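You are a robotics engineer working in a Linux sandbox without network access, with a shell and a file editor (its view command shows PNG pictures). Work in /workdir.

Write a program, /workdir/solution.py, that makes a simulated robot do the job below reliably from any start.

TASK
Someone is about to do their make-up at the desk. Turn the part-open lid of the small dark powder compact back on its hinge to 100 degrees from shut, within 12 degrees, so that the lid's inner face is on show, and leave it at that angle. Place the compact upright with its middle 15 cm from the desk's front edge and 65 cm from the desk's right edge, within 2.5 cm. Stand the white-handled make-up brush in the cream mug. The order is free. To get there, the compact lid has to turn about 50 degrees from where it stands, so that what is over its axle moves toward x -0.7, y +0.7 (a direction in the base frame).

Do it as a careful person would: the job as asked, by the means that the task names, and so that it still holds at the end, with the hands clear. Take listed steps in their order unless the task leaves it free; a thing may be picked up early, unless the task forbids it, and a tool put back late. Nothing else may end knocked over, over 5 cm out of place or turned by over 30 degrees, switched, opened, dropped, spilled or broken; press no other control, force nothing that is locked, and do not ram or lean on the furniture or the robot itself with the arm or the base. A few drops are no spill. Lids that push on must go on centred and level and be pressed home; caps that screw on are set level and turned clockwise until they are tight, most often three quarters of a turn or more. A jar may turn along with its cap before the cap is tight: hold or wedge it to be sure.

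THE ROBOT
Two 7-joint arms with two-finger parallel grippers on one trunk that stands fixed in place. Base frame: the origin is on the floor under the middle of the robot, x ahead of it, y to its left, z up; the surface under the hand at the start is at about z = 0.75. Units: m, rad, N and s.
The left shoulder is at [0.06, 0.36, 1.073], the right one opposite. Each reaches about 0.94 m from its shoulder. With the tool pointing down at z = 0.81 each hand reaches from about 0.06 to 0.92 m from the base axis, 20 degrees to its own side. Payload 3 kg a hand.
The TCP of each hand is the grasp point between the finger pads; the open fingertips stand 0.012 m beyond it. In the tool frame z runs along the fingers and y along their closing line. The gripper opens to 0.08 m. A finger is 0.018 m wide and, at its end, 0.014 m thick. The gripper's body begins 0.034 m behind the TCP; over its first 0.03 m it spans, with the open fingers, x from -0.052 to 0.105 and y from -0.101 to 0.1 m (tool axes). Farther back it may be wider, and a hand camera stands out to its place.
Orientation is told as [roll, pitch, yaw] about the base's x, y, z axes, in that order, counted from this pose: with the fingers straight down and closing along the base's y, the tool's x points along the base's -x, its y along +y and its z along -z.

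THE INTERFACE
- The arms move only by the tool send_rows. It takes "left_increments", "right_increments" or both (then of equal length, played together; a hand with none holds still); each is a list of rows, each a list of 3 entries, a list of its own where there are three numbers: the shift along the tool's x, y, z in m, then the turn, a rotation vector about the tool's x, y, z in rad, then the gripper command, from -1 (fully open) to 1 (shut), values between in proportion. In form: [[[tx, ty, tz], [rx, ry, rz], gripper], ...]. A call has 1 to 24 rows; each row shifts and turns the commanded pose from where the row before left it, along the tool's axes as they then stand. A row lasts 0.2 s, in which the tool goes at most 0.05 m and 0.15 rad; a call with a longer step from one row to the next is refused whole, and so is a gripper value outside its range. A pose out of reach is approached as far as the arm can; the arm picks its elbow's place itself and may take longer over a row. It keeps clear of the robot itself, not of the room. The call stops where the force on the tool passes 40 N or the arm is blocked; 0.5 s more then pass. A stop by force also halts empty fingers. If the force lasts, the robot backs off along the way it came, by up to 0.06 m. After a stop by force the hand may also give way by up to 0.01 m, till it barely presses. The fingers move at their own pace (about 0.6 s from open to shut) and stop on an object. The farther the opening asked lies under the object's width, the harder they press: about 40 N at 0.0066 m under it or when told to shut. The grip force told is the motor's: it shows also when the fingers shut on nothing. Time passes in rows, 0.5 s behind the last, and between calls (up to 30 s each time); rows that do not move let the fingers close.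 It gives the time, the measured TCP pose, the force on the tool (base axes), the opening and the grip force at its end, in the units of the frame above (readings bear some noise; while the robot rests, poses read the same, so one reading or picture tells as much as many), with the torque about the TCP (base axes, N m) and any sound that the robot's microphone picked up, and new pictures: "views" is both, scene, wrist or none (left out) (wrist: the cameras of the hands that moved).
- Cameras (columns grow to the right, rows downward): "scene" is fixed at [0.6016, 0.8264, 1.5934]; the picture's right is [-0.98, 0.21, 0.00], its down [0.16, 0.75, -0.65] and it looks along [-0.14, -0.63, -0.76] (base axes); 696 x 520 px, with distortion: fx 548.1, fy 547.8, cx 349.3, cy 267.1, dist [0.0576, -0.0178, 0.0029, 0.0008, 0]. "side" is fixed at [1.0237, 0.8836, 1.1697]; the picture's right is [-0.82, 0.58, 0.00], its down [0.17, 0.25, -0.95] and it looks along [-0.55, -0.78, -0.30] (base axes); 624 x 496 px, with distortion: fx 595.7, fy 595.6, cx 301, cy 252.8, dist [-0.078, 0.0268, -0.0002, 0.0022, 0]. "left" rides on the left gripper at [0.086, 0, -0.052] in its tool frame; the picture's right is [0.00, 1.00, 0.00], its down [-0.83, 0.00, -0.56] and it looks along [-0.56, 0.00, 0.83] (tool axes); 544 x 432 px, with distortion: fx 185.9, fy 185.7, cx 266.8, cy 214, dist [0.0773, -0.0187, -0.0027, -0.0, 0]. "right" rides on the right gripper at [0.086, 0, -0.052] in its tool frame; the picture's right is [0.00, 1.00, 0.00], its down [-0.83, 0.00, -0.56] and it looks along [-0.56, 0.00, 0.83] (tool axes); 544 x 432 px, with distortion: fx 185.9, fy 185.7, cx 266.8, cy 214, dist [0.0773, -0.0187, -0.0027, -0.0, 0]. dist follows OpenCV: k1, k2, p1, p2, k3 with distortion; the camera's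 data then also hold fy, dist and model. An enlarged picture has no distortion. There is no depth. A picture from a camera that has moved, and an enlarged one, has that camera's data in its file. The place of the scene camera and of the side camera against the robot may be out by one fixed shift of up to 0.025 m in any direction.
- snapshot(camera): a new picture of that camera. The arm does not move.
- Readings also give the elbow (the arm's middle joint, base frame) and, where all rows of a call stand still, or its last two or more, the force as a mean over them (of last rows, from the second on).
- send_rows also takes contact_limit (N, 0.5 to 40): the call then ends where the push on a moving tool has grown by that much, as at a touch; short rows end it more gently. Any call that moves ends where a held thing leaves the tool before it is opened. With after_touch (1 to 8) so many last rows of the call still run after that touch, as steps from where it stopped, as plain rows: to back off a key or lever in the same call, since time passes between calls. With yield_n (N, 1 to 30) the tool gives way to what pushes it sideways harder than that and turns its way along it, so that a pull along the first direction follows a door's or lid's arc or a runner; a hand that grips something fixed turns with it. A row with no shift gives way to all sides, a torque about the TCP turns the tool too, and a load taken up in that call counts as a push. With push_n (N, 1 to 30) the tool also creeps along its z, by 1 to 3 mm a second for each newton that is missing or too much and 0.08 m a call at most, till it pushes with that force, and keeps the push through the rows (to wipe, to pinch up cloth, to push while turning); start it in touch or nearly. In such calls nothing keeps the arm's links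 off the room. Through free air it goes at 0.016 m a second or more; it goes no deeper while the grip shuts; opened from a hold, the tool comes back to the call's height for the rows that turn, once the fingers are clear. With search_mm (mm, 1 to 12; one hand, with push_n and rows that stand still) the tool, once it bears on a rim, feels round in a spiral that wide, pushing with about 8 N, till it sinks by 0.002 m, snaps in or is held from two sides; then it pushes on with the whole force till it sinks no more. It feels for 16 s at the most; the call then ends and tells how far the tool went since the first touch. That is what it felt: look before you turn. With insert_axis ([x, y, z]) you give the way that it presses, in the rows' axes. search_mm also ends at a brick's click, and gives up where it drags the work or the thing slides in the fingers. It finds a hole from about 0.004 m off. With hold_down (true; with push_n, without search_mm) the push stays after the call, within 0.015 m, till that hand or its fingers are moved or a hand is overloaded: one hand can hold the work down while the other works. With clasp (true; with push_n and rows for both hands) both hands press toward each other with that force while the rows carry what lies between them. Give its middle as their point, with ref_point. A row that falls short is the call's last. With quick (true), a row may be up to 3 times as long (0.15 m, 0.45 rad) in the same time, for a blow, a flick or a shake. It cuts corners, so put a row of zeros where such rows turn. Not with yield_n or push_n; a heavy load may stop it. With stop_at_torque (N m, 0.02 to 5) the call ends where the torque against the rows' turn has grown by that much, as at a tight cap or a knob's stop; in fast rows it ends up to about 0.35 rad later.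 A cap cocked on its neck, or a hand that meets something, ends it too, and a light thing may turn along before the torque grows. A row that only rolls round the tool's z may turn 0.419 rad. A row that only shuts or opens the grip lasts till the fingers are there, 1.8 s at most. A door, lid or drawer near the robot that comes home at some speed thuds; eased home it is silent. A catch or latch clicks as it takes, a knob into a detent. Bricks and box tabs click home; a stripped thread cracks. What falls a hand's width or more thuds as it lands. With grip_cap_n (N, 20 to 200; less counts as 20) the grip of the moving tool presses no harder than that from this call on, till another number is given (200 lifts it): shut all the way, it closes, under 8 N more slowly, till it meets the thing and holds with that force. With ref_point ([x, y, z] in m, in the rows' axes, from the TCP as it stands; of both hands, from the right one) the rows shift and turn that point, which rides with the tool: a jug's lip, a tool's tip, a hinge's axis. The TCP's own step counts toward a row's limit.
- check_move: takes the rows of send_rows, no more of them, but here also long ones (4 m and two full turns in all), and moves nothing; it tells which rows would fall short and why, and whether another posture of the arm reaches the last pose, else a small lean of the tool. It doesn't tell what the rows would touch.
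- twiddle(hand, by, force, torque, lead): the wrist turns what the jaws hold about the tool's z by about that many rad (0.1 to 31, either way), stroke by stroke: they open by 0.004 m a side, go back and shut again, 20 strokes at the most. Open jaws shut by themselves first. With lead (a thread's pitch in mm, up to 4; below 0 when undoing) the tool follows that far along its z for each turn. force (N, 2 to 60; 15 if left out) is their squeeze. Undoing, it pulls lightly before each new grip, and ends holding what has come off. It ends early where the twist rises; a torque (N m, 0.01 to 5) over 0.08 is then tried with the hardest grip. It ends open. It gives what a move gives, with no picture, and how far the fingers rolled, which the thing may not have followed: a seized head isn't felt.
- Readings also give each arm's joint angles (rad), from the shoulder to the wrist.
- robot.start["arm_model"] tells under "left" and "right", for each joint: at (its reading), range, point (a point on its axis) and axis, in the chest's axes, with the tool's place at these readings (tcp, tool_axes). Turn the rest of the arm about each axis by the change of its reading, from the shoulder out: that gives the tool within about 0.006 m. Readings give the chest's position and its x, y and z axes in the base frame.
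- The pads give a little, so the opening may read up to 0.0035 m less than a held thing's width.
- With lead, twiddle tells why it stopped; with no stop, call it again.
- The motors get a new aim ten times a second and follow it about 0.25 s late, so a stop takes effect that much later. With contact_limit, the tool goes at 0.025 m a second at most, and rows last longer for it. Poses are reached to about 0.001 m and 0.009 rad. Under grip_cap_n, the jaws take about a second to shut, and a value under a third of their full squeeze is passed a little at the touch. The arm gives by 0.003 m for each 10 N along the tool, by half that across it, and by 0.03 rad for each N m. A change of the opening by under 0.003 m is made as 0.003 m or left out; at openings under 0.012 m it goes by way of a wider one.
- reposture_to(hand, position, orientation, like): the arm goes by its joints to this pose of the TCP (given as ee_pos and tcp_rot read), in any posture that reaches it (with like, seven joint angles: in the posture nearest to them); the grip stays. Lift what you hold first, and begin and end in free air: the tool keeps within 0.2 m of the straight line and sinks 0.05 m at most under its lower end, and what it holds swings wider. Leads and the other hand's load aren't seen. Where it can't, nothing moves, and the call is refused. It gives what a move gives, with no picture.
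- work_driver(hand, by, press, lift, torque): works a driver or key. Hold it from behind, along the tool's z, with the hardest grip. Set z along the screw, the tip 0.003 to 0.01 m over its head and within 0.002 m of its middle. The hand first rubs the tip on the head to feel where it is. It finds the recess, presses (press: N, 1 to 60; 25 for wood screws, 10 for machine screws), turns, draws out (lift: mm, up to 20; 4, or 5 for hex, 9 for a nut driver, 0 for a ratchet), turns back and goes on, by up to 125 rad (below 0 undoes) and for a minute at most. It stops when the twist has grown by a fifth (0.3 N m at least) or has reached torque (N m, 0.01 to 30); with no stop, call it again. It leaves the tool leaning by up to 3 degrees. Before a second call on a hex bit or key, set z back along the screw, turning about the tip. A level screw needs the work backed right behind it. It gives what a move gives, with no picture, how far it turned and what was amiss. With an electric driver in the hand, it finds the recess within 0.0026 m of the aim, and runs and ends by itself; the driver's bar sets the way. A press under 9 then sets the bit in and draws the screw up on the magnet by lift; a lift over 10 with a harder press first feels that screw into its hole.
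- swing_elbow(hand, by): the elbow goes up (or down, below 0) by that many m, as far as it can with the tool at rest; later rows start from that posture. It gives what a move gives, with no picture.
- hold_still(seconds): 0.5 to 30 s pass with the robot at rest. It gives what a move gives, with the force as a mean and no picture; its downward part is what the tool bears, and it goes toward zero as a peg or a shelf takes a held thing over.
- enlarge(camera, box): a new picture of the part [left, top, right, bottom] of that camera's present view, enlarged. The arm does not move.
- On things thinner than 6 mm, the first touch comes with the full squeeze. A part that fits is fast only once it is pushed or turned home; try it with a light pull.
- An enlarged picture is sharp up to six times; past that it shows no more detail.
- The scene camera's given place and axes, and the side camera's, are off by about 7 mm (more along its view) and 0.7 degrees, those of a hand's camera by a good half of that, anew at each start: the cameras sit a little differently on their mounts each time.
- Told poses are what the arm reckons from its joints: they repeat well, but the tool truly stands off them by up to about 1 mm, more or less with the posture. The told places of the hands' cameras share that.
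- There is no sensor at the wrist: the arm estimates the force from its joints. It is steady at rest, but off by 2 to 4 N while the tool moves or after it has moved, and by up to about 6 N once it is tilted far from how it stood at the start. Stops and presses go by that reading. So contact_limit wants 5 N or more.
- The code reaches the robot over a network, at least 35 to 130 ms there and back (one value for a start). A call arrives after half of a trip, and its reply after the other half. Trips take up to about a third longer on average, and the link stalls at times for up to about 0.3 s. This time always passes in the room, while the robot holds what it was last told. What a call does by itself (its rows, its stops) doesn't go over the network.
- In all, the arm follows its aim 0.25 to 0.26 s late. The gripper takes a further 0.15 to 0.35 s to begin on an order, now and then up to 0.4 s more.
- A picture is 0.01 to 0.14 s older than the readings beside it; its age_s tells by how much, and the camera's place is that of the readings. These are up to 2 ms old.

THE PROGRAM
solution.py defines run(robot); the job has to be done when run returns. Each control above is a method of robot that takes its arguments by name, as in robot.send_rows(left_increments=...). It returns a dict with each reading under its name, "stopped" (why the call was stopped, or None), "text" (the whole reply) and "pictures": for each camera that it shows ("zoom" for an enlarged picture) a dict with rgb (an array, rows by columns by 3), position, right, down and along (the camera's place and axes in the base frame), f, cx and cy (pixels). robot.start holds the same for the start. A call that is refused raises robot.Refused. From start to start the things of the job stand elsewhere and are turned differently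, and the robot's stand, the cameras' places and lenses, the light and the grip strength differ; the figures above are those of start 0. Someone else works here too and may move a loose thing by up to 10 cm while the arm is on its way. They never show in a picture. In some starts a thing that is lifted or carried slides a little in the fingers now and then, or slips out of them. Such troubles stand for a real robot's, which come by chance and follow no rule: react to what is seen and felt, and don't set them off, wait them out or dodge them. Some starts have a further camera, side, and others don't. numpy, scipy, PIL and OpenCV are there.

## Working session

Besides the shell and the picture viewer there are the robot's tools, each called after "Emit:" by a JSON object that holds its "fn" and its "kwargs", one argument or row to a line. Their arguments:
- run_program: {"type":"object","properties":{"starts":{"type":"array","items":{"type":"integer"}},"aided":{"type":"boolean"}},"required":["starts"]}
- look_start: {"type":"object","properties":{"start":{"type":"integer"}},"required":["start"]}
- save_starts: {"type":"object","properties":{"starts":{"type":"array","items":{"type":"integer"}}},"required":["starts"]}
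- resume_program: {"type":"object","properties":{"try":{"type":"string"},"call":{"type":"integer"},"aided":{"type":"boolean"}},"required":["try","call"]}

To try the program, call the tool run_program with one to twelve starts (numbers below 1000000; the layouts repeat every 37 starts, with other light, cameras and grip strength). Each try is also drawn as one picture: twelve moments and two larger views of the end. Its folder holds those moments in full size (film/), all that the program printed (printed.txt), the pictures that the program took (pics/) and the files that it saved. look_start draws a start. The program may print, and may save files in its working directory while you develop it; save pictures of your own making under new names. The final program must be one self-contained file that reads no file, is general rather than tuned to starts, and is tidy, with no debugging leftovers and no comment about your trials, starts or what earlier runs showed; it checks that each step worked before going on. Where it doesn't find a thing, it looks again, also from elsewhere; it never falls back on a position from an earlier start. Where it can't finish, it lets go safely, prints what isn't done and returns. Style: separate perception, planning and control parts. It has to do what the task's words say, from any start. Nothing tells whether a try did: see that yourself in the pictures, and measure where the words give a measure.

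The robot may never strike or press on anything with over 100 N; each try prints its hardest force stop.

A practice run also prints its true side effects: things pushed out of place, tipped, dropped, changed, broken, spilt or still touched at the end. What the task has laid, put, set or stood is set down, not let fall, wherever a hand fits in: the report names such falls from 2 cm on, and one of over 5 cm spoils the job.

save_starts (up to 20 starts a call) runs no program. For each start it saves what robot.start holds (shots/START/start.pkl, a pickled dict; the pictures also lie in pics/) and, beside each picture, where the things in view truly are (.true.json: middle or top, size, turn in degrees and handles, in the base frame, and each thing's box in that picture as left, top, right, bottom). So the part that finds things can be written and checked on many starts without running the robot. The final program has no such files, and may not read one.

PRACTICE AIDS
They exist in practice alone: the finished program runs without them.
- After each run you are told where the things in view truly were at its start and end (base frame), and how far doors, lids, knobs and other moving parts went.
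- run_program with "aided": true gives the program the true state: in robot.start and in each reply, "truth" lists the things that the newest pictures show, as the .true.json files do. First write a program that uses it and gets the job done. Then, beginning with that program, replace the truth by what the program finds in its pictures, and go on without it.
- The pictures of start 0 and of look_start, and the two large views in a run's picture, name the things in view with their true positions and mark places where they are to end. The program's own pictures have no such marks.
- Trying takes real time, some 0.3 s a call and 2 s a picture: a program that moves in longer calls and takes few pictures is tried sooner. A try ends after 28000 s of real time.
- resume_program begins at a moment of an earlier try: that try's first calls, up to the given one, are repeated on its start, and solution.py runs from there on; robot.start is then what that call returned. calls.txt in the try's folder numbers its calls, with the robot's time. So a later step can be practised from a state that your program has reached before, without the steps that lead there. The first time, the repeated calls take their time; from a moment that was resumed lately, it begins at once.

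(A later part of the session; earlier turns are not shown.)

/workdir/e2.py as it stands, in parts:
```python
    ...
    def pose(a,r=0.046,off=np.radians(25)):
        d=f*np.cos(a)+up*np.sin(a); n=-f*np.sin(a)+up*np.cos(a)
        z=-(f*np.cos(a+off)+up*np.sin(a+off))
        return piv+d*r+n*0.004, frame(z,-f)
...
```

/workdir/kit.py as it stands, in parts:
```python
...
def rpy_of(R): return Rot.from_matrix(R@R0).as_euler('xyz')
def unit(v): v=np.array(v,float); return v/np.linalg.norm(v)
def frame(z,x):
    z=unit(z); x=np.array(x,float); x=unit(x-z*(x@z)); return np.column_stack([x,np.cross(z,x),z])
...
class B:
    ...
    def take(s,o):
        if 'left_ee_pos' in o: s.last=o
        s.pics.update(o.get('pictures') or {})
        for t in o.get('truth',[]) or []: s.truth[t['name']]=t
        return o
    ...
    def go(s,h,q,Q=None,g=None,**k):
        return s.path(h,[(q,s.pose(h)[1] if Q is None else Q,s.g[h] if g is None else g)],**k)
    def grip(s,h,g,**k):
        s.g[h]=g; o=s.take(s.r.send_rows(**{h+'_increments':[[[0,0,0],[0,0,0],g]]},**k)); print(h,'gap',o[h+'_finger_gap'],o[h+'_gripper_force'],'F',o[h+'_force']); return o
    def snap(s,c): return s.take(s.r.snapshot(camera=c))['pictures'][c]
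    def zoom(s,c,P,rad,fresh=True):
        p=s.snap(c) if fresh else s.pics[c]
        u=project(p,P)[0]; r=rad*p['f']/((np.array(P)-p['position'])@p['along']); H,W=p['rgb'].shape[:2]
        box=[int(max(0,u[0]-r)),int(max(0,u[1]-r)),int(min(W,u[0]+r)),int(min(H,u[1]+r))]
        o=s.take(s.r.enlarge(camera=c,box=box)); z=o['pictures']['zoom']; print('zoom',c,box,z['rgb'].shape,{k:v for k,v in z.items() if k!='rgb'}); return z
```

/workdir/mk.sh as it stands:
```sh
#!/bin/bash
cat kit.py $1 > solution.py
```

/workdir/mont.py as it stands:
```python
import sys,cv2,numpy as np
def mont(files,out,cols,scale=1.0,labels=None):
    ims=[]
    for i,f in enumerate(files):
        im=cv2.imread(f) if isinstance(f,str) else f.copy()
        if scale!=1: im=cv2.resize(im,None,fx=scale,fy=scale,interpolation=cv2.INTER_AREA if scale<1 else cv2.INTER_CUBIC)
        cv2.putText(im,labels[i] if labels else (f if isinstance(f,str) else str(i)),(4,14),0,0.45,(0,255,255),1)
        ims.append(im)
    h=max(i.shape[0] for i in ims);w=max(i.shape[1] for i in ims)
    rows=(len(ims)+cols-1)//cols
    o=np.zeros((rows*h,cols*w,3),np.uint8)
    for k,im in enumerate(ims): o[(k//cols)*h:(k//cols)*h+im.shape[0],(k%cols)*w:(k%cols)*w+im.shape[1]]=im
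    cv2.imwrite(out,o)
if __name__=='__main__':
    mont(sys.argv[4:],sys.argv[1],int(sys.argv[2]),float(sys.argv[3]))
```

```bash
cd /workdir; sed -i "s/; print('zoom',c,box.*; return z/; return z/" kit.py; grep -v zoom runs/005_start0/printed.txt | cut -c1-150 | head -24; python3 mont.py v/a.png 4 0.9 runs/005_start0/pics/*zoom*.png
```

```text
left err [-0.0002  0.     -0.0008] [-0.003  0.    -0.002] F [-2.0, -0.5, -0.8] gap 0.0799 0.0
left err [-0.0002 -0.0006  0.0001] [ 0.    -0.002  0.   ] F [-2.3, -0.5, 0.4] gap 0.0799 0.0
left err [ 0.0003  0.0002 -0.0423] [-1.000e-03  4.000e-03  1.478e+00] F [-2.0, -0.7, -0.1] gap 0.0799 0.1
left err [0.     0.0008 0.048 ] [-1.000e-03  4.000e-03  1.478e+00] F [-2.0, -1.1, 0.3] gap 0.0799 0.1
left err [ 0.0003  0.0032 -0.0422] [-0.011 -0.01   3.043] F [-1.4, -0.9, 0.8] gap 0.0799 0.1
left err [-0.0003  0.0051  0.0279] [-0.011 -0.01   3.043] F [-1.7, -0.7, 0.0] gap 0.0799 0.1
left err [ 0.0008 -0.0004  0.0002] [ 0.004  0.005 -0.002] F [-1.5, -2.4, -1.0] gap 0.0799 0.0
left err [0.0001 0.0011 0.0005] [-0.001  0.007 -0.002] F [-0.9, -1.8, -1.1] gap 0.0799 0.0
left err [-0.0007  0.      0.    ] [-0.004 -0.002 -0.004] F [-1.2, -0.4, -1.1] gap 0.0799 0.1
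left err [ 0.0006  0.0005 -0.0002] [-0.005 -0.002  0.007] F [-1.5, -1.8, 0.0] gap 0.0799 0.0
left err [-0.0005 -0.0006  0.0003] [-0.003 -0.001 -0.821] F [-1.5, -2.0, 0.9] gap 0.0799 0.2
left err [ 0.0459  0.1643 -0.0498] [-0.005  0.003 -2.013] F [-1.4, -1.7, 1.5] gap 0.0799 0.1
right err [ 0.0001 -0.0006  0.    ] [0. 0. 0.] F [2.1, 1.4, -0.3] gap 0.0799 0.1
right err [-0.0002  0.0011 -0.0001] [0.    0.002 0.   ] F [0.5, 1.4, 0.2] gap 0.0799 0.1
right gap 0.0799 0.1 F [0.9, 1.3, -0.2]
right gap 0.0401 0.0 F [0.8, 1.2, 0.0]
right gap 0.0 30.8 F [1.0, 1.2, -0.1]
right gap 0.0799 0.1 F [0.8, 1.1, -0.1]
right err [-0.0003 -0.0004  0.0007] [0.002 0.    0.002] F [0.9, 0.2, 0.2] gap 0.0799 0.1
right err [-0.0003 -0.0004 -0.0005] [-0.002 -0.    -0.002] F [0.4, 1.6, -1.3] gap 0.0799 0.1
left err [-0.0003 -0.0006 -0.0011] [-0.001  0.003  0.   ] F [-2.1, 0.7, -0.2] gap 0.0799 0.1
[0.5593 0.1913 1.0552]
right err [ 0.0002  0.0002 -0.0001] [0. 0. 0.] F [0.9, 2.1, -0.6] gap 0.0799 0.0
right err [0.0005 0.0005 0.0001] [-0.004  0.003 -0.   ] F [1.0, 0.3, -1.3] gap 0.0799 0.0
```

View /workdir/v/a.png

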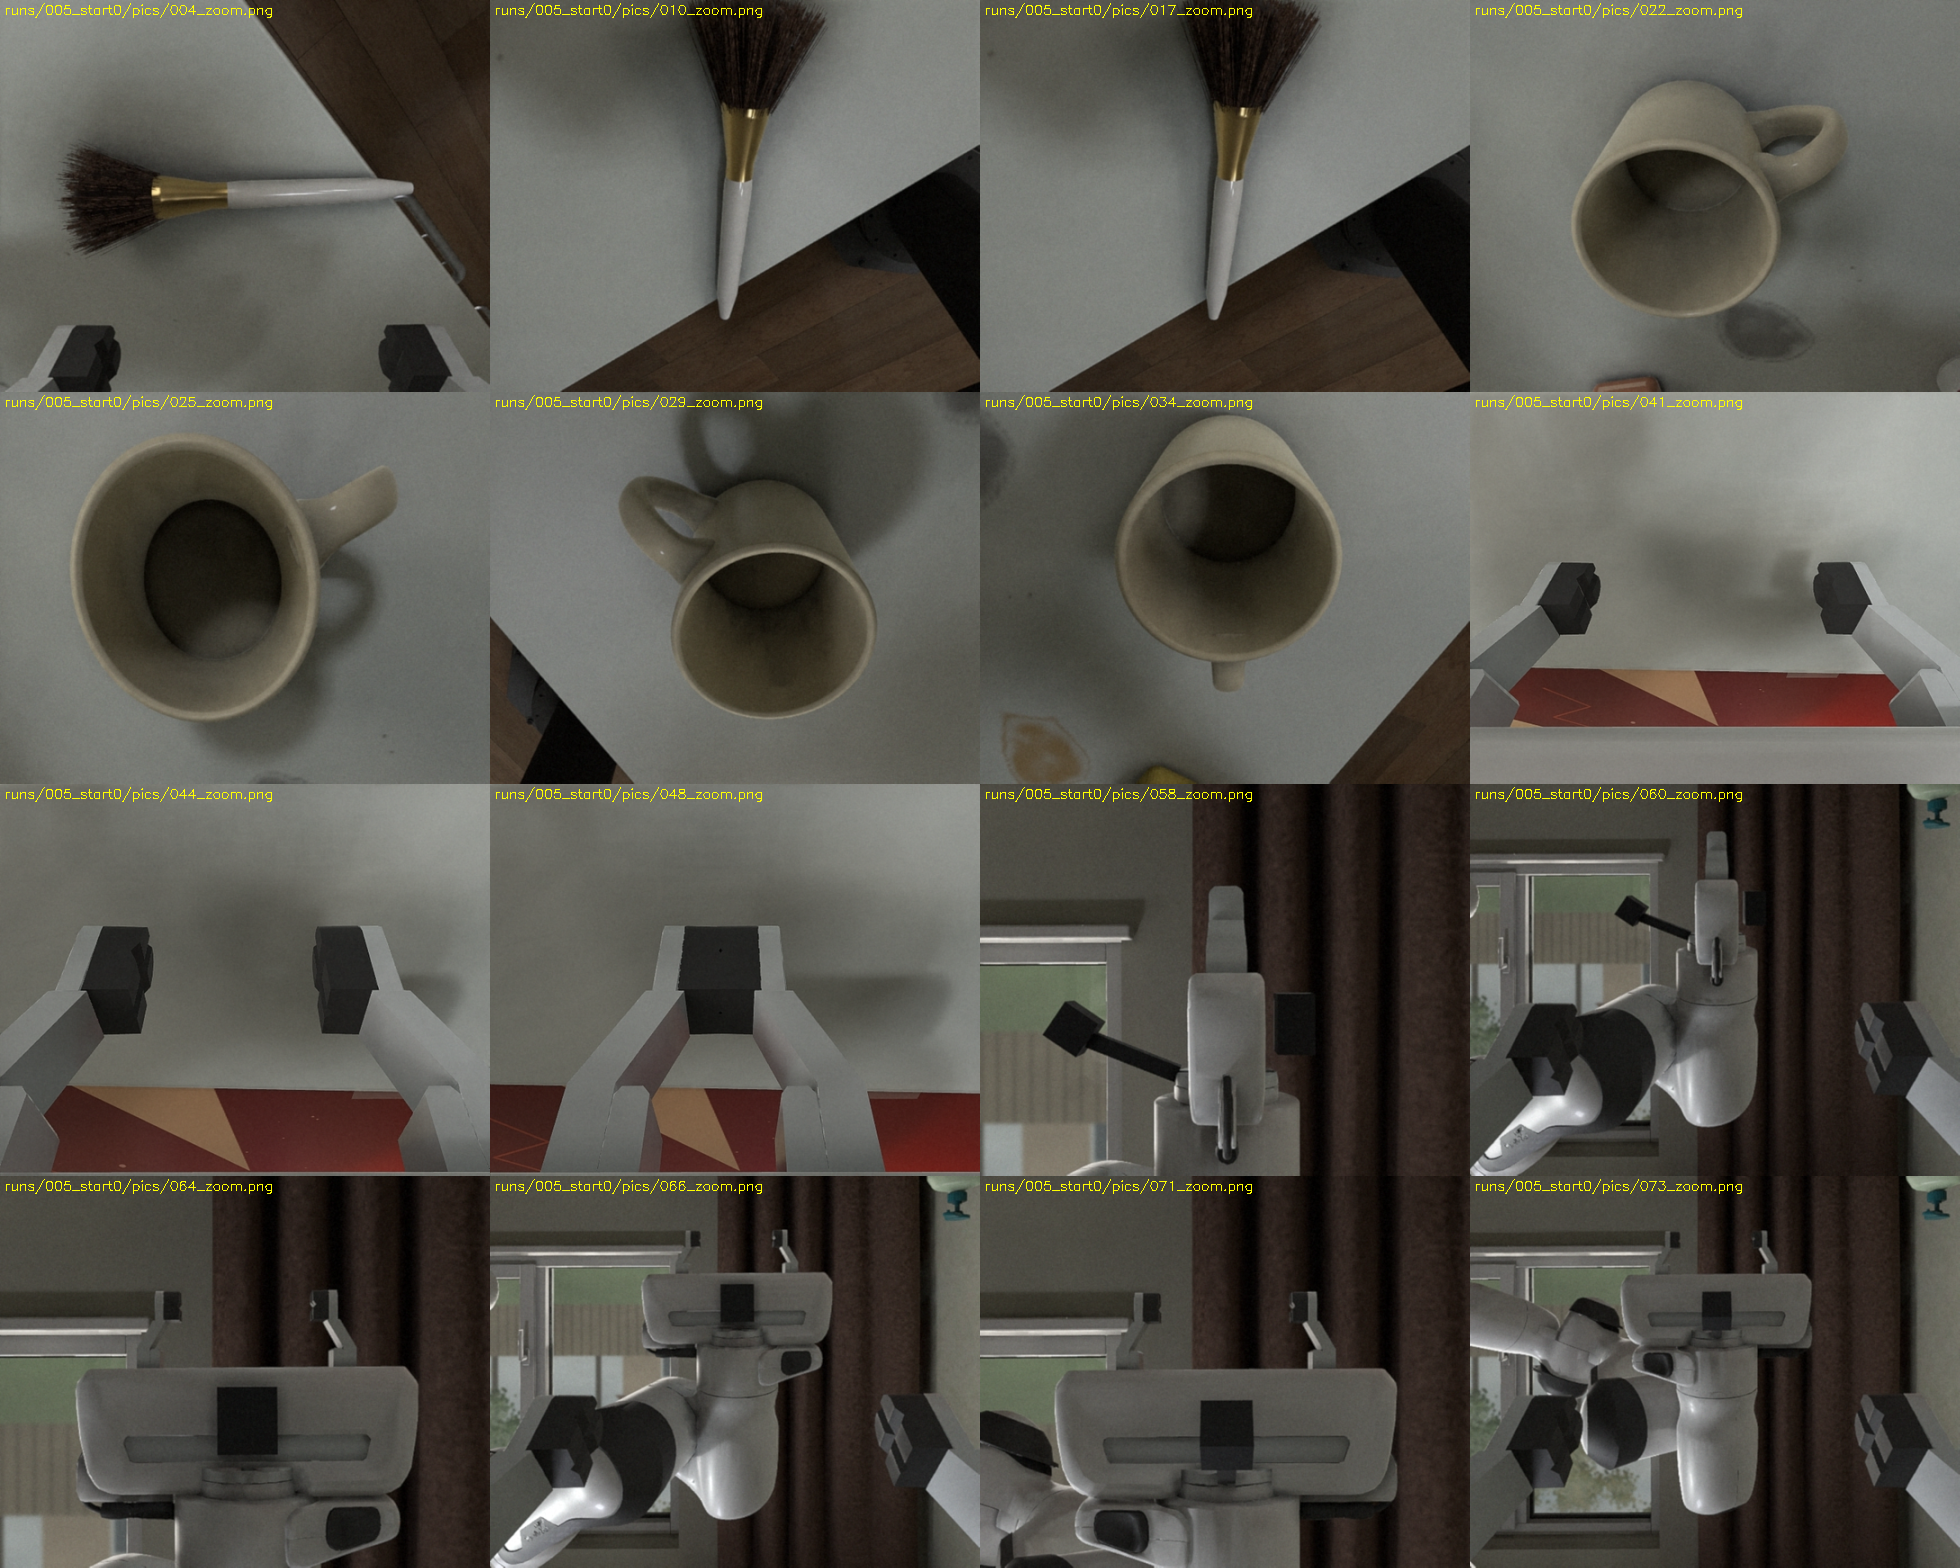

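```bash
cd /workdir; cat > e4.py <<'E'
def run(robot):
    b=B(robot); T=b.truth; up=np.array([0,0,1.])
    def show(tag):
        b.snap('right'); print(tag,b.truth['makeup brush'],b.truth['mug']['centre'],b.last['left_joint angles'])
    br=np.array(T['makeup brush']['centre']); y=np.radians(T['makeup brush']['yaw']); a=np.array([np.cos(y),np.sin(y),0])
    my=np.radians(T['mug']['yaw']); mug=np.array(T['mug']['centre'])-0.019*np.array([np.cos(my),np.sin(my),0])
    o=robot.check_move(left_increments=[[[0,0,0.1],[0,0,1.5],-1],[[0,0,0.0],[0,0,1.5],-1],[[-0.6,0,0.0],[0,0,0],-1]]); print(o)
    o=robot.check_move(left_increments=[[[0,0,0.1],[0,0,1.0],-1]]); print(o)
    t=np.radians(25); s=0.113
    R=frame(-up*np.cos(t)-a*np.sin(t),a); p=br*[1,1,0]+a*(s-0.0865)+[0,0,0.7665]
    o=b.take(robot.reposture_to(hand='left',position=(p+[0,0,0.2]).tolist(),orientation=rpy_of(R).tolist())); print(o['text'])
    b.go('left',p-R[:,2]*0.06,R,g=0); b.snap('left'); b.go('left',p,R,step=0.015,contact_limit=8)
    b.snap('left'); b.zoom('side',p,0.12)
    b.grip('left',1); b.zoom('side',p,0.12); b.snap('left')
    b.go('left',p+[0,0,0.2]); show('lifted'); b.snap('left')
    th=np.radians(74); d=np.array([0,1.,0]); ax=d*np.cos(th)+up*np.sin(th)
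    Q=frame(d*np.sin(th-t)-up*np.cos(th-t),ax)
    tip=mug*[1,1,0]+[0,0,0.757]; q=tip+ax*s
    b.go('left',q+[0,0,0.12],Q); show('over'); b.snap('left'); b.zoom('side',q+[0,0,0.05],0.16); b.zoom('right',q+[0,0,0.05],0.16)
    b.go('left',q+[0,0,0.02],Q,step=0.015); show('in')
    o=b.go('left',q-[0,0,0.008],Q,step=0.004,contact_limit=5); print(o['text']); show('down'); b.zoom('side',q,0.1); b.zoom('scene',q,0.1)
    b.grip('left',0.2); show('rel'); b.take(robot.hold_still(seconds=2)); show('rel2'); b.zoom('side',q,0.1)
    b.go('left',b.pose('left')[0]-Q[:,2]*0.06,step=0.015); b.take(robot.hold_still(seconds=5)); show('end'); b.zoom('side',q,0.1);b.zoom('scene',q,0.1); b.snap('left')
E
./mk.sh e4.py
```

```text
(no output)
```

Emit:
{"fn": "run_program", "kwargs": {
  "starts": [1],
  "aided": true
}}

```text
start 1: the program ran to its end; ended at 30 s after 45 calls; force stops 0; side effects: none; picture: runs/006_start1/film.png
truly, at the start (base frame, m): compact lid middle [0.73, -0.128, 0.791], turned to 49.9 degrees (shut 0.0, open 115.0); powder compact middle [0.721, -0.117, 0.757], turned -141.0 degrees; desk front top [0.62, -0.07, 0.75], turned -90.0 degrees; makeup brush middle [0.552, 0.183, 0.766], turned 123.0 degrees; mug middle [0.589, 0.337, 0.797], turned 174.0 degrees
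truly, at the end (base frame, m): compact lid middle [0.73, -0.128, 0.791], turned to 49.9 degrees (shut 0.0, open 115.0); powder compact middle [0.721, -0.117, 0.757], turned -141.0 degrees; desk front top [0.62, -0.07, 0.75], turned -90.0 degrees; makeup brush middle [0.552, 0.183, 0.766], turned 123.0 degrees; mug middle [0.591, 0.337, 0.797], turned 174.0 degrees; left desk drawer middle [0.69, 0.296, 0.649], slid to 0.0 (shut 0.0, open 0.35); pocket tissue pack middle [0.868, 0.352, 0.761], turned 10.0 degrees; sponge middle [0.58, 0.64, 0.766]; tissue middle [0.908, 0.179, 0.754], its own corners [[0.86, 0.279, 0.75], [0.829, 0.093, 0.754], [0.888, 0.162, 0.761], [0.997, 0.254, 0.751]], 85% lying open; travel pot lid middle [0.83, 0.6, 0.783], turned -90.0 degrees; travel pot middle [0.83, 0.6, 0.768], turned -90.0 degrees; blue bottle cap middle [0.997, 0.404, 0.756], turned -90.0 degrees; travel pot lid middle [0.85, 0.67, 0.783], turned -90.0 degrees; travel pot middle [0.85, 0.67, 0.768], turned -90.0 degrees
truly, parts that move: compact lid turns from 0 (shut) to 115 (open) degrees: 49.9 at the start, 49.9 to 49.9 on the way, 49.9 at the end; left desk drawer slides from 0 (shut) to 350 (open) mm: 0 at the start, 0 to 0 on the way, 0 at the end
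0.0001  0.0002] [-0.002  0.007 -0.001] F [-0.6, -1.8, 1.1] gap 0.0 32.8
in {'name': 'makeup brush', 'centre': [0.552, 0.183, 0.766], 'size': [0.173, 0.031, 0.031], 'yaw': 123.0, 'tilt': 0, 'foot_top_z': [0.75, 0.781]} [0.59, 0.337, 0.797] [0.323, 0.422, -0.115, 2.077, -0.92, 1.103, -0.724]
STOP stopped in row 8 (left hand): the force on the tool changed by as much as was asked; the commanded pose now lies on the row's line, as far along as the tool got
left err [-0.0007  0.0004  0.0022] [ 0.003 -0.     0.002] F [-0.9, -1.6, 2.2] gap 0.0 32.5
clock: 17.4
left_ee_pos: [0.6072, 0.3666, 0.8598]
left_tcp_rot: [-0.005, 0.855, -1.574]
left_force: [-0.9, -1.6, 2.2]
left_moment: [0.25, 0.16, 0.33]
left_finger_gap: 0.0
left_gripper_force: 32.5
left_joint angles: [0.318, 0.475, -0.115, 2.068, -0.927, 1.068, -0.698]
left_elbow: [0.2702, 0.3011, 1.3161]
right_ee_pos: [0.6071, -0.1953, 1.0987]
right_tcp_rot: [0.0, -0.002, 0.0]
right_force: [-0.5, -0.1, 0.7]
right_moment: [-0.28, -0.08, 0.1]
right_finger_gap: 0.0799
right_gripper_force: 0.0
right_joint angles: [0.213, 0.051, 0.08, 1.934, -0.005, 1.157, 0.295]
right_elbow: [0.1541, -0.3329, 1.3841]
left joints allow a turn about the tool's z of: [2.967, -3.84]
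chest position: [0.0001, 0.0001, 1.0731]
chest axes: [[1.0, 0.0, 0.0], [0.0, 1.0, 0.0], [0.0, 0.0, 1.0]]
stopped in row 8 (left hand): the force on the tool changed by as much as was asked; the commanded pose now lies on the row's line, as far along as the tool got
down {'name': 'makeup brush', 'centre': [0.552, 0.183, 0.766], 'size': [0.173, 0.031, 0.031], 'yaw': 123.0, 'tilt': 0, 'foot_top_z': [0.75, 0.781]} [0.59, 0.337, 0.797] [0.318, 0.475, -0.115, 2.068, -0.927, 1.068, -0.698]
left gap 0.032 0.0 F [-0.8, -1.5, 1.6]
rel {'name': 'makeup brush', 'centre': [0.552, 0.183, 0.766], 'size': [0.173, 0.031, 0.031], 'yaw': 123.0, 'tilt': 0, 'foot_top_z': [0.75, 0.781]} [0.591, 0.337, 0.797] [0.318, 0.475, -0.115, 2.068, -0.927, 1.068, -0.698]
rel2 {'name': 'makeup brush', 'centre': [0.552, 0.183, 0.766], 'size': [0.173, 0.031, 0.031], 'yaw': 123.0, 'tilt': 0, 'foot_top_z': [0.75, 0.781]} [0.591, 0.337, 0.797] [0.318, 0.475, -0.115, 2.068, -0.927, 1.068, -0.698]
left err [ 0.0002 -0.0004 -0.0005] [ 0.    -0.001  0.001] F [-0.7, -1.2, -1.5] gap 0.032 0.0
end {'name': 'makeup brush', 'centre': [0.552, 0.183, 0.766], 'size': [0.173, 0.031, 0.031], 'yaw': 123.0, 'tilt': 0, 'foot_top_z': [0.75, 0.781]} [0.591, 0.337, 0.797] [0.367, 0.421, -0.072, 2.032, -0.859, 1.182, -0.73]
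```

```bash
cd /workdir; head -c 5500 runs/006_start1/printed.txt | cut -c1-900
```

```text
{'stopped': None, 'text': 'every row is in reach', 'every row is in reach': '', 'truth': [{'name': 'compact lid', 'centre': [0.73, -0.128, 0.791], 'handles': [[0.717, -0.112, 0.814]], 'moves': 'turns', 'axis': [0.77, 0.64, 0.0], 'pivot': [0.741, -0.141, 0.764], 'now': 49.9, 'shut_open': [0.0, 115.0]}, {'name': 'powder compact', 'centre': [0.721, -0.117, 0.757], 'size': [0.062, 0.062, 0.014], 'yaw': -141.0, 'tilt': 0, 'foot_top_z': [0.75, 0.764]}, {'name': 'desk front', 'top': [0.62, -0.07, 0.75], 'size': [1.16, 0.23], 'yaw': -90.0}, {'name': 'makeup brush', 'centre': [0.552, 0.183, 0.766], 'size': [0.173, 0.031, 0.031], 'yaw': 123.0, 'tilt': 0, 'foot_top_z': [0.75, 0.781]}, {'name': 'mug', 'centre': [0.589, 0.337, 0.797], 'size': [0.116, 0.078, 0.095], 'yaw': 174.0, 'tilt': 0, 'foot_top_z': [0.75, 0.845], 'handles': [[0.536, 0.342, 0.805]]}], 'pictures': {}}
{'stopped': None, 'text': 'every row is in reach', 'every row is in reach': '', 'truth': [{'name': 'compact lid', 'centre': [0.73, -0.128, 0.791], 'handles': [[0.717, -0.112, 0.814]], 'moves': 'turns', 'axis': [0.77, 0.64, 0.0], 'pivot': [0.741, -0.141, 0.764], 'now': 49.9, 'shut_open': [0.0, 115.0]}, {'name': 'powder compact', 'centre': [0.721, -0.117, 0.757], 'size': [0.062, 0.062, 0.014], 'yaw': -141.0, 'tilt': 0, 'foot_top_z': [0.75, 0.764]}, {'name': 'desk front', 'top': [0.62, -0.07, 0.75], 'size': [1.16, 0.23], 'yaw': -90.0}, {'name': 'makeup brush', 'centre': [0.552, 0.183, 0.766], 'size': [0.173, 0.031, 0.031], 'yaw': 123.0, 'tilt': 0, 'foot_top_z': [0.75, 0.781]}, {'name': 'mug', 'centre': [0.589, 0.337, 0.797], 'size': [0.116, 0.078, 0.095], 'yaw': 174.0, 'tilt': 0, 'foot_top_z': [0.75, 0.845], 'handles': [[0.536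, 0.342, 0.805]]}], 'pictures': {}}
clock: 3.2
left_ee_pos: [0.5379, 0.2054, 0.9667]
left_tcp_rot: [0.0, -0.435, -0.997]
left_force: [0.9, -0.8, -1.1]
left_moment: [0.31, 0.01, 0.13]
left_finger_gap: 0.0799
left_gripper_force: 0.0
left_joint angles: [0.394, -0.066, -0.089, 2.538, 0.702, 0.419, -1.3]
left_elbow: [0.1191, 0.343, 1.394]
right_ee_pos: [0.6072, -0.1953, 1.0987]
right_tcp_rot: [0.0, -0.002, 0.0]
right_force: [0.5, 0.1, 0.5]
right_moment: [-0.03, 0.03, -0.01]
right_finger_gap: 0.0799
right_gripper_force: 0.0
right_joint angles: [0.213, 0.051, 0.08, 1.934, -0.005, 1.157, 0.295]
right_elbow: [0.154, -0.3329, 1.3839]
chest position: [0.0001, 0.0001, 1.0731]
chest axes: [[1.0, 0.0, 0.0], [0.0, 1.0, 0.0], [0.0, 0.0, 1.0]]
left err [ 0.     -0.0005 -0.0006] [-0.002 -0.001  0.001] F [1.4, 0.9, -1.4] gap 0.0399 0.1
STOP stopped in row 1 (left hand): the force on the tool changed by as much as was asked; the commanded pose now lies on the row's line, as far along as the tool got
left err [-0.0124  0.0188  0.0484] [-0.008  0.001  0.002] F [0.9, -2.1, 0.1] gap 0.0399 0.1
left gap 0.0 32.4 F [0.6, -1.9, -0.9]
left err [ 0.      0.0002 -0.0005] [ 0.001  0.004 -0.005] F [-0.2, 0.1, -1.4] gap 0.0 33.3
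lifted {'name': 'makeup brush', 'centre': [0.552, 0.183, 0.766], 'size': [0.173, 0.031, 0.031], 'yaw': 123.0, 'tilt': 0, 'foot_top_z': [0.75, 0.781]} [0.59, 0.337, 0.797] [0.38, -0.066, -0.072, 2.539, 0.707, 0.417, -1.3]
left err [ 0.0006 -0.0002  0.0005] [-0.004 -0.007 -0.003] F [-2.1, -2.9, 1.3] gap 0.0 32.9
over {'name': 'makeup brush', 'centre': [0.552, 0.183, 0.766], 'size': [0.173, 0.031, 0.031], 'yaw': 123.0, 'tilt': 0, 'foot_top_z': [0.75, 0.781]} [0.59, 0.337, 0.797] [0.33, 0.232, -0.108, 2.075, -0.862, 1.227, -0.876]
left err [-0.0004  0.0001  0.0002] [-0.002  0.007 -0.001] F [-0.6, -1.8, 1.1] gap 0.0 32.8
in {'name': 'makeup brush', 'centre': [0.552, 0.183, 0.766], 'size': [0.173, 0.031, 0.031], 'yaw': 123.0, 'tilt': 0, 'foot_top_z': [0.75, 0.781]} [0.59, 0.337, 0.797] [0.323, 0.422, -0.115, 2.077, -0.92, 1.103, -0.724]
STOP stopped in row 8 (left hand): the force on the tool changed by as much as was asked; the commanded pose now lies on the row's line, as far along as the tool got
left err [-0.0007  0.0004  0.0022] [ 0.003 -0.     0.002] F [-0.9, -1.6, 2.2] gap 0.0 32.5
clock: 17.4
left_ee_pos: [0.6072, 0.3666, 0.8598]
left_tcp_rot: [-0.005, 0.855, -1.574]
left_force: [-0.9, -1.6, 2.2]
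left_moment: [0.25, 0.16, 0.33]
left_finger_gap: 0.0
left_gripper_force: 32.5
left_joint angles: [0.318, 0.475, -0.115, 2.068, -0.927, 1.068, -0.698]
left_elbow: [0.2702, 0.3011, 1.3161]
right_ee_pos: [0.6071, -0.1953, 1.0987]
right_tcp_rot: [0.0, -0.002, 0.0]
right_force: [-0.5, -0.1, 0.7]
right_moment: [-0.28, -0.08, 0.1]
right_finger_gap: 0.0799
right_gripper_force: 0.0
right_joint angles: [0.213, 0.051, 0.08, 1.934, -0.005, 1.157, 0.295]
right_elbow: [0.1541, -0.3329, 1.3841]
left joints allow a turn about the tool's z of: [2.967, -3.84]
chest position: [0.0001, 0.0001, 1.0731]
chest axes: [[1.0, 0.0, 0.0], [0.0, 1.0, 0.0], [0.0, 0.0, 1.0]]
stopped in row 8 (left hand): the force on the tool changed by as much as was asked; the commanded pose now lies on the row's line, as far along as the tool got
down {'name': 'makeup brush', 'centre': [0.552, 0.183, 0.766], 'size': [0.173, 0.031, 0.031], 'yaw': 123.0, 'tilt': 0, 'foot_top_z': [0.75, 0.781]} [0.59, 0.337, 0.797] [0.318, 0.475, -0.115, 2.068, -0.927, 1.068, -0.698]
left gap 0.032 0.0 F [-0.8, -1.5, 1.6]
rel {'name': 'makeup brush', 'centre': [0.552, 0.183, 0.766], 'size': [0.173, 0.031, 0.031], 'yaw': 123.0, 'tilt': 0, 'foot_top_z': [0.75, 0.781]} [0.591, 0.337, 0.797] [0.318, 0.475, -0.115, 2.068, -0.927, 1.068, -0.698]
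rel2 {'name': 'makeup brush', 'centre': [0.552, 0.183, 0.766], 
```

View /workdir/runs/006_start1/film.png

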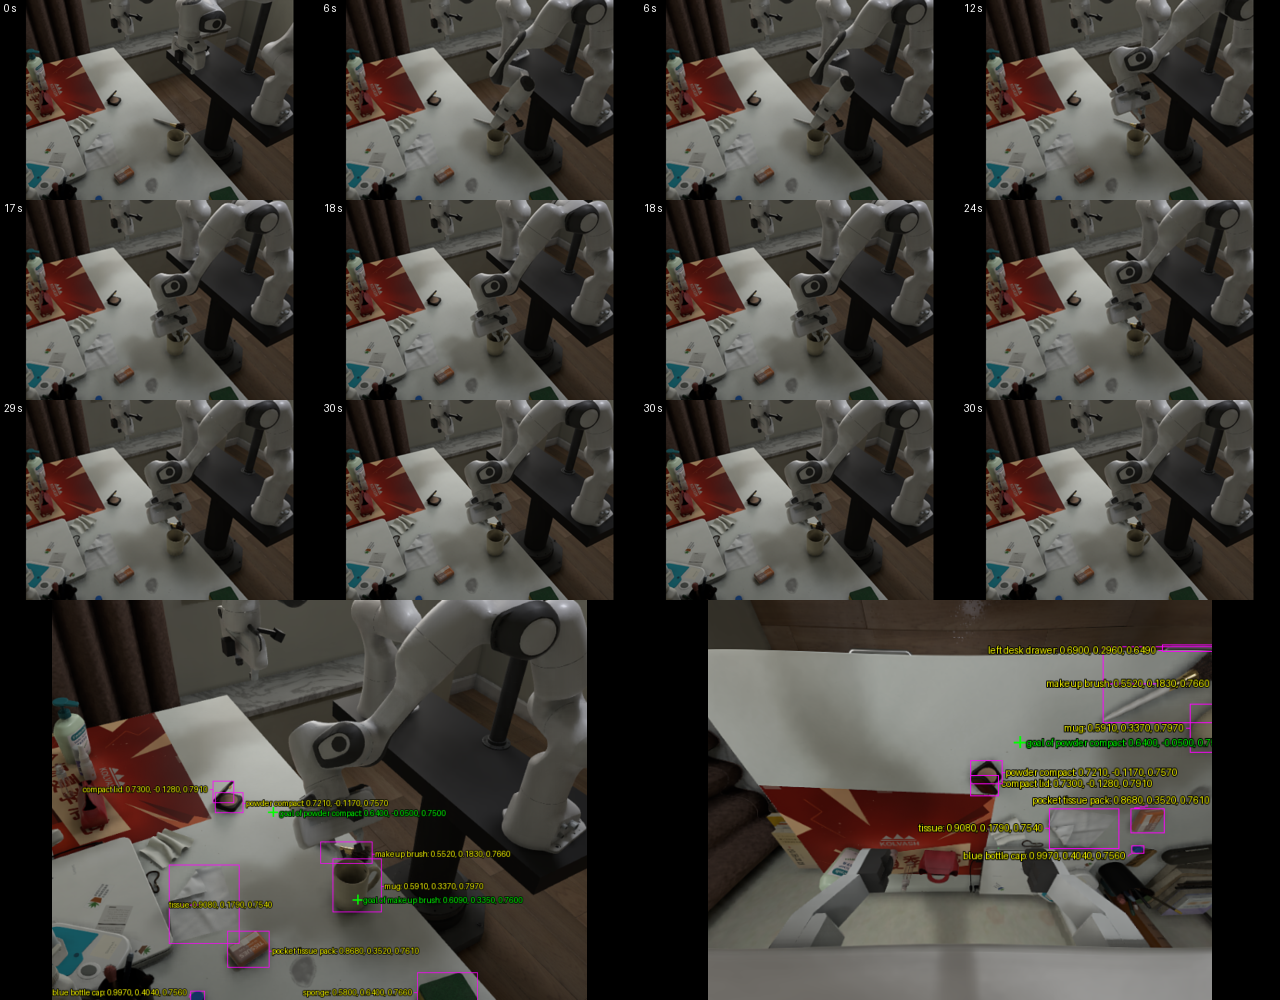

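```bash
cd /workdir; sed -i '/check_move/d; s/; print(o\[.text.\])//' e4.py; ./mk.sh e4.py
```

```text
(no output)
```

Emit:
{"fn": "run_program", "kwargs": {
  "starts": [11],
  "aided": true
}}

```text
start 11: the program crashed; ended at 18 s after 21 calls; force stops 0; side effects: makeup brush is still touched; picture: runs/007_start11/film.png
truly, at the start (base frame, m): compact lid middle [0.656, -0.313, 0.791], turned to 49.9 degrees (shut 0.0, open 115.0); powder compact middle [0.668, -0.32, 0.757], turned 61.0 degrees; desk front top [0.62, -0.12, 0.75], turned -90.0 degrees; makeup brush middle [0.572, 0.021, 0.766], turned 23.0 degrees; mug middle [0.738, 0.322, 0.797], turned 28.0 degrees; bedside cabinet middle [1.148, -0.918, 0.25], turned -90.0 degrees
truly, at the end (base frame, m): compact lid middle [0.656, -0.313, 0.791], turned to 49.9 degrees (shut 0.0, open 115.0); powder compact middle [0.668, -0.32, 0.757], turned 61.0 degrees; desk front top [0.62, -0.12, 0.75], turned -90.0 degrees; makeup brush middle [0.722, 0.338, 0.962], turned 89.0 degrees; mug middle [0.738, 0.322, 0.797], turned 28.0 degrees; bedside cabinet middle [1.148, -0.918, 0.25], turned -90.0 degrees; pocket tissue pack middle [0.868, 0.302, 0.761], turned 10.0 degrees; travel pot lid middle [0.83, 0.55, 0.783], turned -90.0 degrees; travel pot middle [0.83, 0.55, 0.768], turned -90.0 degrees; left desk drawer middle [0.69, 0.246, 0.649], slid to 0.0 (shut 0.0, open 0.35); blue bottle cap middle [0.997, 0.354, 0.756], turned -90.0 degrees; sponge middle [0.58, 0.59, 0.766]; travel pot lid middle [0.85, 0.62, 0.783], turned -90.0 degrees; tissue middle [0.908, 0.13, 0.754], its own corners [[0.86, 0.229, 0.75], [0.829, 0.043, 0.754], [0.888, 0.112, 0.761],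 [0.997, 0.204, 0.751]], 85% lying open; travel pot middle [0.85, 0.62, 0.768], turned -90.0 degrees; powder brush middle [1.098, 0.322, 0.812], turned -86.0 degrees
truly, parts that move: compact lid turns from 0 (shut) to 115 (open) degrees: 49.9 at the start, 49.9 to 49.9 on the way, 49.9 at the end; left desk drawer slides from 0 (shut) to 350 (open) mm: 0 at the start, 0 to 0 on the way, 0 at the end
left err [-0.0004  0.0001 -0.0002] [0.001 0.001 0.003] F [0.9, 0.8, -1.1] gap 0.0399 0.1
left err [0.0006 0.     0.0005] [-0.002  0.001 -0.006] F [1.2, 1.9, -1.0] gap 0.0399 0.1
left gap 0.0185 32.6 F [1.0, 2.0, -1.0]
left err [0.0001 0.0006 0.0009] [-0.001 -0.    -0.002] F [1.2, 1.3, -1.5] gap 0.0185 33.5
lifted {'name': 'makeup brush', 'centre': [0.572, 0.021, 0.966], 'size': [0.173, 0.031, 0.031], 'yaw': 23.0, 'tilt': 0, 'foot_top_z': [0.95, 0.982]} [0.738, 0.322, 0.797] [-0.195, 0.675, 0.82, 1.602, -0.126, 1.306, -2.117]
left err [ 0.0013 -0.0013 -0.0008] [-0.007  0.004  0.005] F [0.7, 1.7, 0.1] gap 0.0175 33.1
over {'name': 'makeup brush', 'centre': [0.723, 0.338, 0.962], 'size': [0.173, 0.031, 0.031], 'yaw': 89.0, 'tilt': 74, 'foot_top_z': [0.874, 1.049]} [0.738, 0.322, 0.797] [0.061, 0.572, 0.222, 1.578, -0.956, 1.421, -0.948]
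Traceback (most recent call last):
  File "solution.py", line 69, in run
    b.go('left',q+[0,0,0.12],Q); show('over'); b.snap('left'); b.zoom('side',q+[0,0,0.05],0.16); b.zoom('right',q+[0,0,0.05],0.16)
                                                                                                 ~~~~~~^^^^^^^^^^^^^^^^^^^^^^^^^^^
  File "solution.py", line 52, in zoom
    o=s.take(s.r.enlarge(camera=c,box=box)); z=o['pictures']['zoom']; return z
             ~~~~~~~~~~~^^^^^^^^^^^^^^^^^^
Refused: 549 is not a number from 0 to 544
```

```bash
cd /workdir; cat >> kit.py <<'E'
CAM=np.array([0.086,0,-0.052]); ALONG=unit([-0.56,0,0.83]); DOWN=unit([-0.83,0,-0.56])
def lookpose(cam,target,down):
    al=unit(np.array(target)-cam); d=np.array(down,float); d=unit(d-al*(d@al))
    R=np.column_stack([np.cross(d,al),d,al])@np.column_stack([[0,1,0],DOWN,ALONG]).T
    return cam-R@CAM,R
E
cat > e5.py <<'E'
def run(robot):
    b=B(robot); b.g['left']=1; up=np.array([0,0,1.])
    def show(tag):
        b.snap('scene'); t=b.truth['makeup brush']; print(tag,t['centre'],t['yaw'],t['tilt'],t['foot_top_z'],b.truth['mug']['centre'])
    show('s'); T=b.truth
    my=np.radians(T['mug']['yaw']); mug=np.array(T['mug']['centre'])-0.019*np.array([np.cos(my),np.sin(my),0])
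    t=np.radians(25); s=0.113
    th=np.radians(74); d=np.array([0,1.,0]); ax=d*np.cos(th)+up*np.sin(th)
    Q=frame(d*np.sin(th-t)-up*np.cos(th-t),ax)
    tip=mug*[1,1,0]+[0,0,0.757]; q=tip+ax*s
    p,R=lookpose(np.array([0.42,-0.05,1.0]),q+[0,0,0.03],[0,0,1]); b.go('right',p,R)
    b.zoom('right',q+[0,0,0.05],0.16)
    b.go('left',q+[0,0,0.02],Q,step=0.015); show('in')
    o=b.go('left',q-[0,0,0.008],Q,step=0.004,contact_limit=5); show('down'); print(b.pose('left')[0]); b.zoom('right',q,0.1); b.zoom('scene',q,0.1)
    b.grip('left',0.2); show('rel'); b.take(robot.hold_still(seconds=2)); show('rel2'); b.zoom('right',q,0.1)
    b.go('left',b.pose('left')[0]-Q[:,2]*0.06,step=0.015); show('back'); b.take(robot.hold_still(seconds=5)); show('end'); b.zoom('right',q,0.1);b.zoom('scene',q,0.1); b.snap('left')
E
./mk.sh e5.py; tail -4 runs/007_start11/calls.txt
```

```text
17 17.3 s snapshot
18 17.5 s snapshot
19 17.7 s enlarge
20 17.9 s snapshot
```

Emit:
{"fn": "resume_program", "kwargs": {
  "try": "007_start11",
  "call": 19,
  "aided": true
}}

```text
start 11: the program ran to its end; ended at 39 s after 27 calls; force stops 0; side effects: none; picture: runs/008_start11/film.png
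truly, at the start (base frame, m): compact lid middle [0.656, -0.313, 0.791], turned to 49.9 degrees (shut 0.0, open 115.0); powder compact middle [0.668, -0.32, 0.757], turned 61.0 degrees; desk front top [0.62, -0.12, 0.75], turned -90.0 degrees; makeup brush middle [0.572, 0.021, 0.766], turned 23.0 degrees; mug middle [0.738, 0.322, 0.797], turned 28.0 degrees; bedside cabinet middle [1.148, -0.918, 0.25], turned -90.0 degrees
truly, at the end (base frame, m): compact lid middle [0.656, -0.313, 0.791], turned to 49.9 degrees (shut 0.0, open 115.0); powder compact middle [0.668, -0.32, 0.757], turned 61.0 degrees; desk front top [0.62, -0.12, 0.75], turned -90.0 degrees; makeup brush middle [0.721, 0.326, 0.834], turned 82.0 degrees; mug middle [0.738, 0.322, 0.797], turned 28.0 degrees; pocket tissue pack middle [0.868, 0.302, 0.761], turned 10.0 degrees; left desk drawer middle [0.69, 0.246, 0.649], slid to 0.0 (shut 0.0, open 0.35); tissue middle [0.908, 0.13, 0.754], its own corners [[0.86, 0.229, 0.75], [0.829, 0.043, 0.754], [0.888, 0.112, 0.761], [0.997, 0.204, 0.751]], 85% lying open; travel pot lid middle [0.83, 0.55, 0.783], turned -90.0 degrees; travel pot middle [0.83, 0.55, 0.768], turned -90.0 degrees; blue bottle cap middle [0.997, 0.354, 0.756], turned -90.0 degrees; sponge middle [0.58, 0.59, 0.766]; travel pot lid middle [0.85, 0.62, 0.783], turned -90.0 degrees; travel pot middle [0.85, 0.62, 0.768], turned -90.0 degrees; wooden comb middle [1.048, 0.396, 0.753], turned -10.0 degrees; powder brush middle [1.098, 0.322, 0.812], turned -86.0 degrees
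truly, parts that move: compact lid turns from 0 (shut) to 115 (open) degrees: 49.9 at the start, 49.9 to 49.9 on the way, 49.9 at the end; left desk drawer slides from 0 (shut) to 350 (open) mm: 0 at the start, 0 to 0 on the way, 0 at the end
s [0.722, 0.338, 0.962] 89.0 74 [0.874, 1.049] [0.738, 0.322, 0.797]
right err [ 0.0002  0.0012 -0.    ] [ 0.005 -0.003  0.   ] F [1.9, -1.3, 2.2] gap 0.0799 0.1
left err [ 0.0002 -0.0001 -0.0003] [0.002 0.004 0.   ] F [-0.6, 0.9, 0.3] gap 0.0175 32.8
in [0.721, 0.339, 0.863] 90.0 74 [0.775, 0.95] [0.738, 0.322, 0.797]
STOP stopped in row 7 (left hand): the force on the tool changed by as much as was asked; the commanded pose now lies on the row's line, as far along as the tool got
left err [ 0.0001 -0.0006  0.0088] [0.002 0.002 0.   ] F [0.5, 1.1, 0.3] gap 0.0175 32.8
down [0.721, 0.338, 0.844] 89.0 74 [0.756, 0.931] [0.738, 0.323, 0.798]
[0.7213 0.3436 0.8664]
left gap 0.0317 0.2 F [0.3, 1.9, 0.1]
rel [0.721, 0.326, 0.834] 82.0 53 [0.754, 0.913] [0.738, 0.322, 0.797]
rel2 [0.721, 0.326, 0.834] 82.0 53 [0.754, 0.913] [0.738, 0.322, 0.797]
left err [ 0.0006 -0.0001  0.0005] [0. 0. 0.] F [-0.3, 1.5, -0.1] gap 0.0317 0.1
back [0.721, 0.326, 0.834] 82.0 53 [0.754, 0.913] [0.738, 0.322, 0.797]
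end [0.721, 0.326, 0.834] 82.0 53 [0.754, 0.913] [0.738, 0.322, 0.797]
```

```bash
cd /workdir; python3 mont.py v/a.png 4 0.8 $(ls runs/007_start11/pics/0[0-9][0-9]_{left,zoom}.png | sort | tail -n +2) runs/008_start11/pics/*zoom.png $(ls runs/008_start11/pics/*left.png | tail -1)
```

```text
(no output)
```

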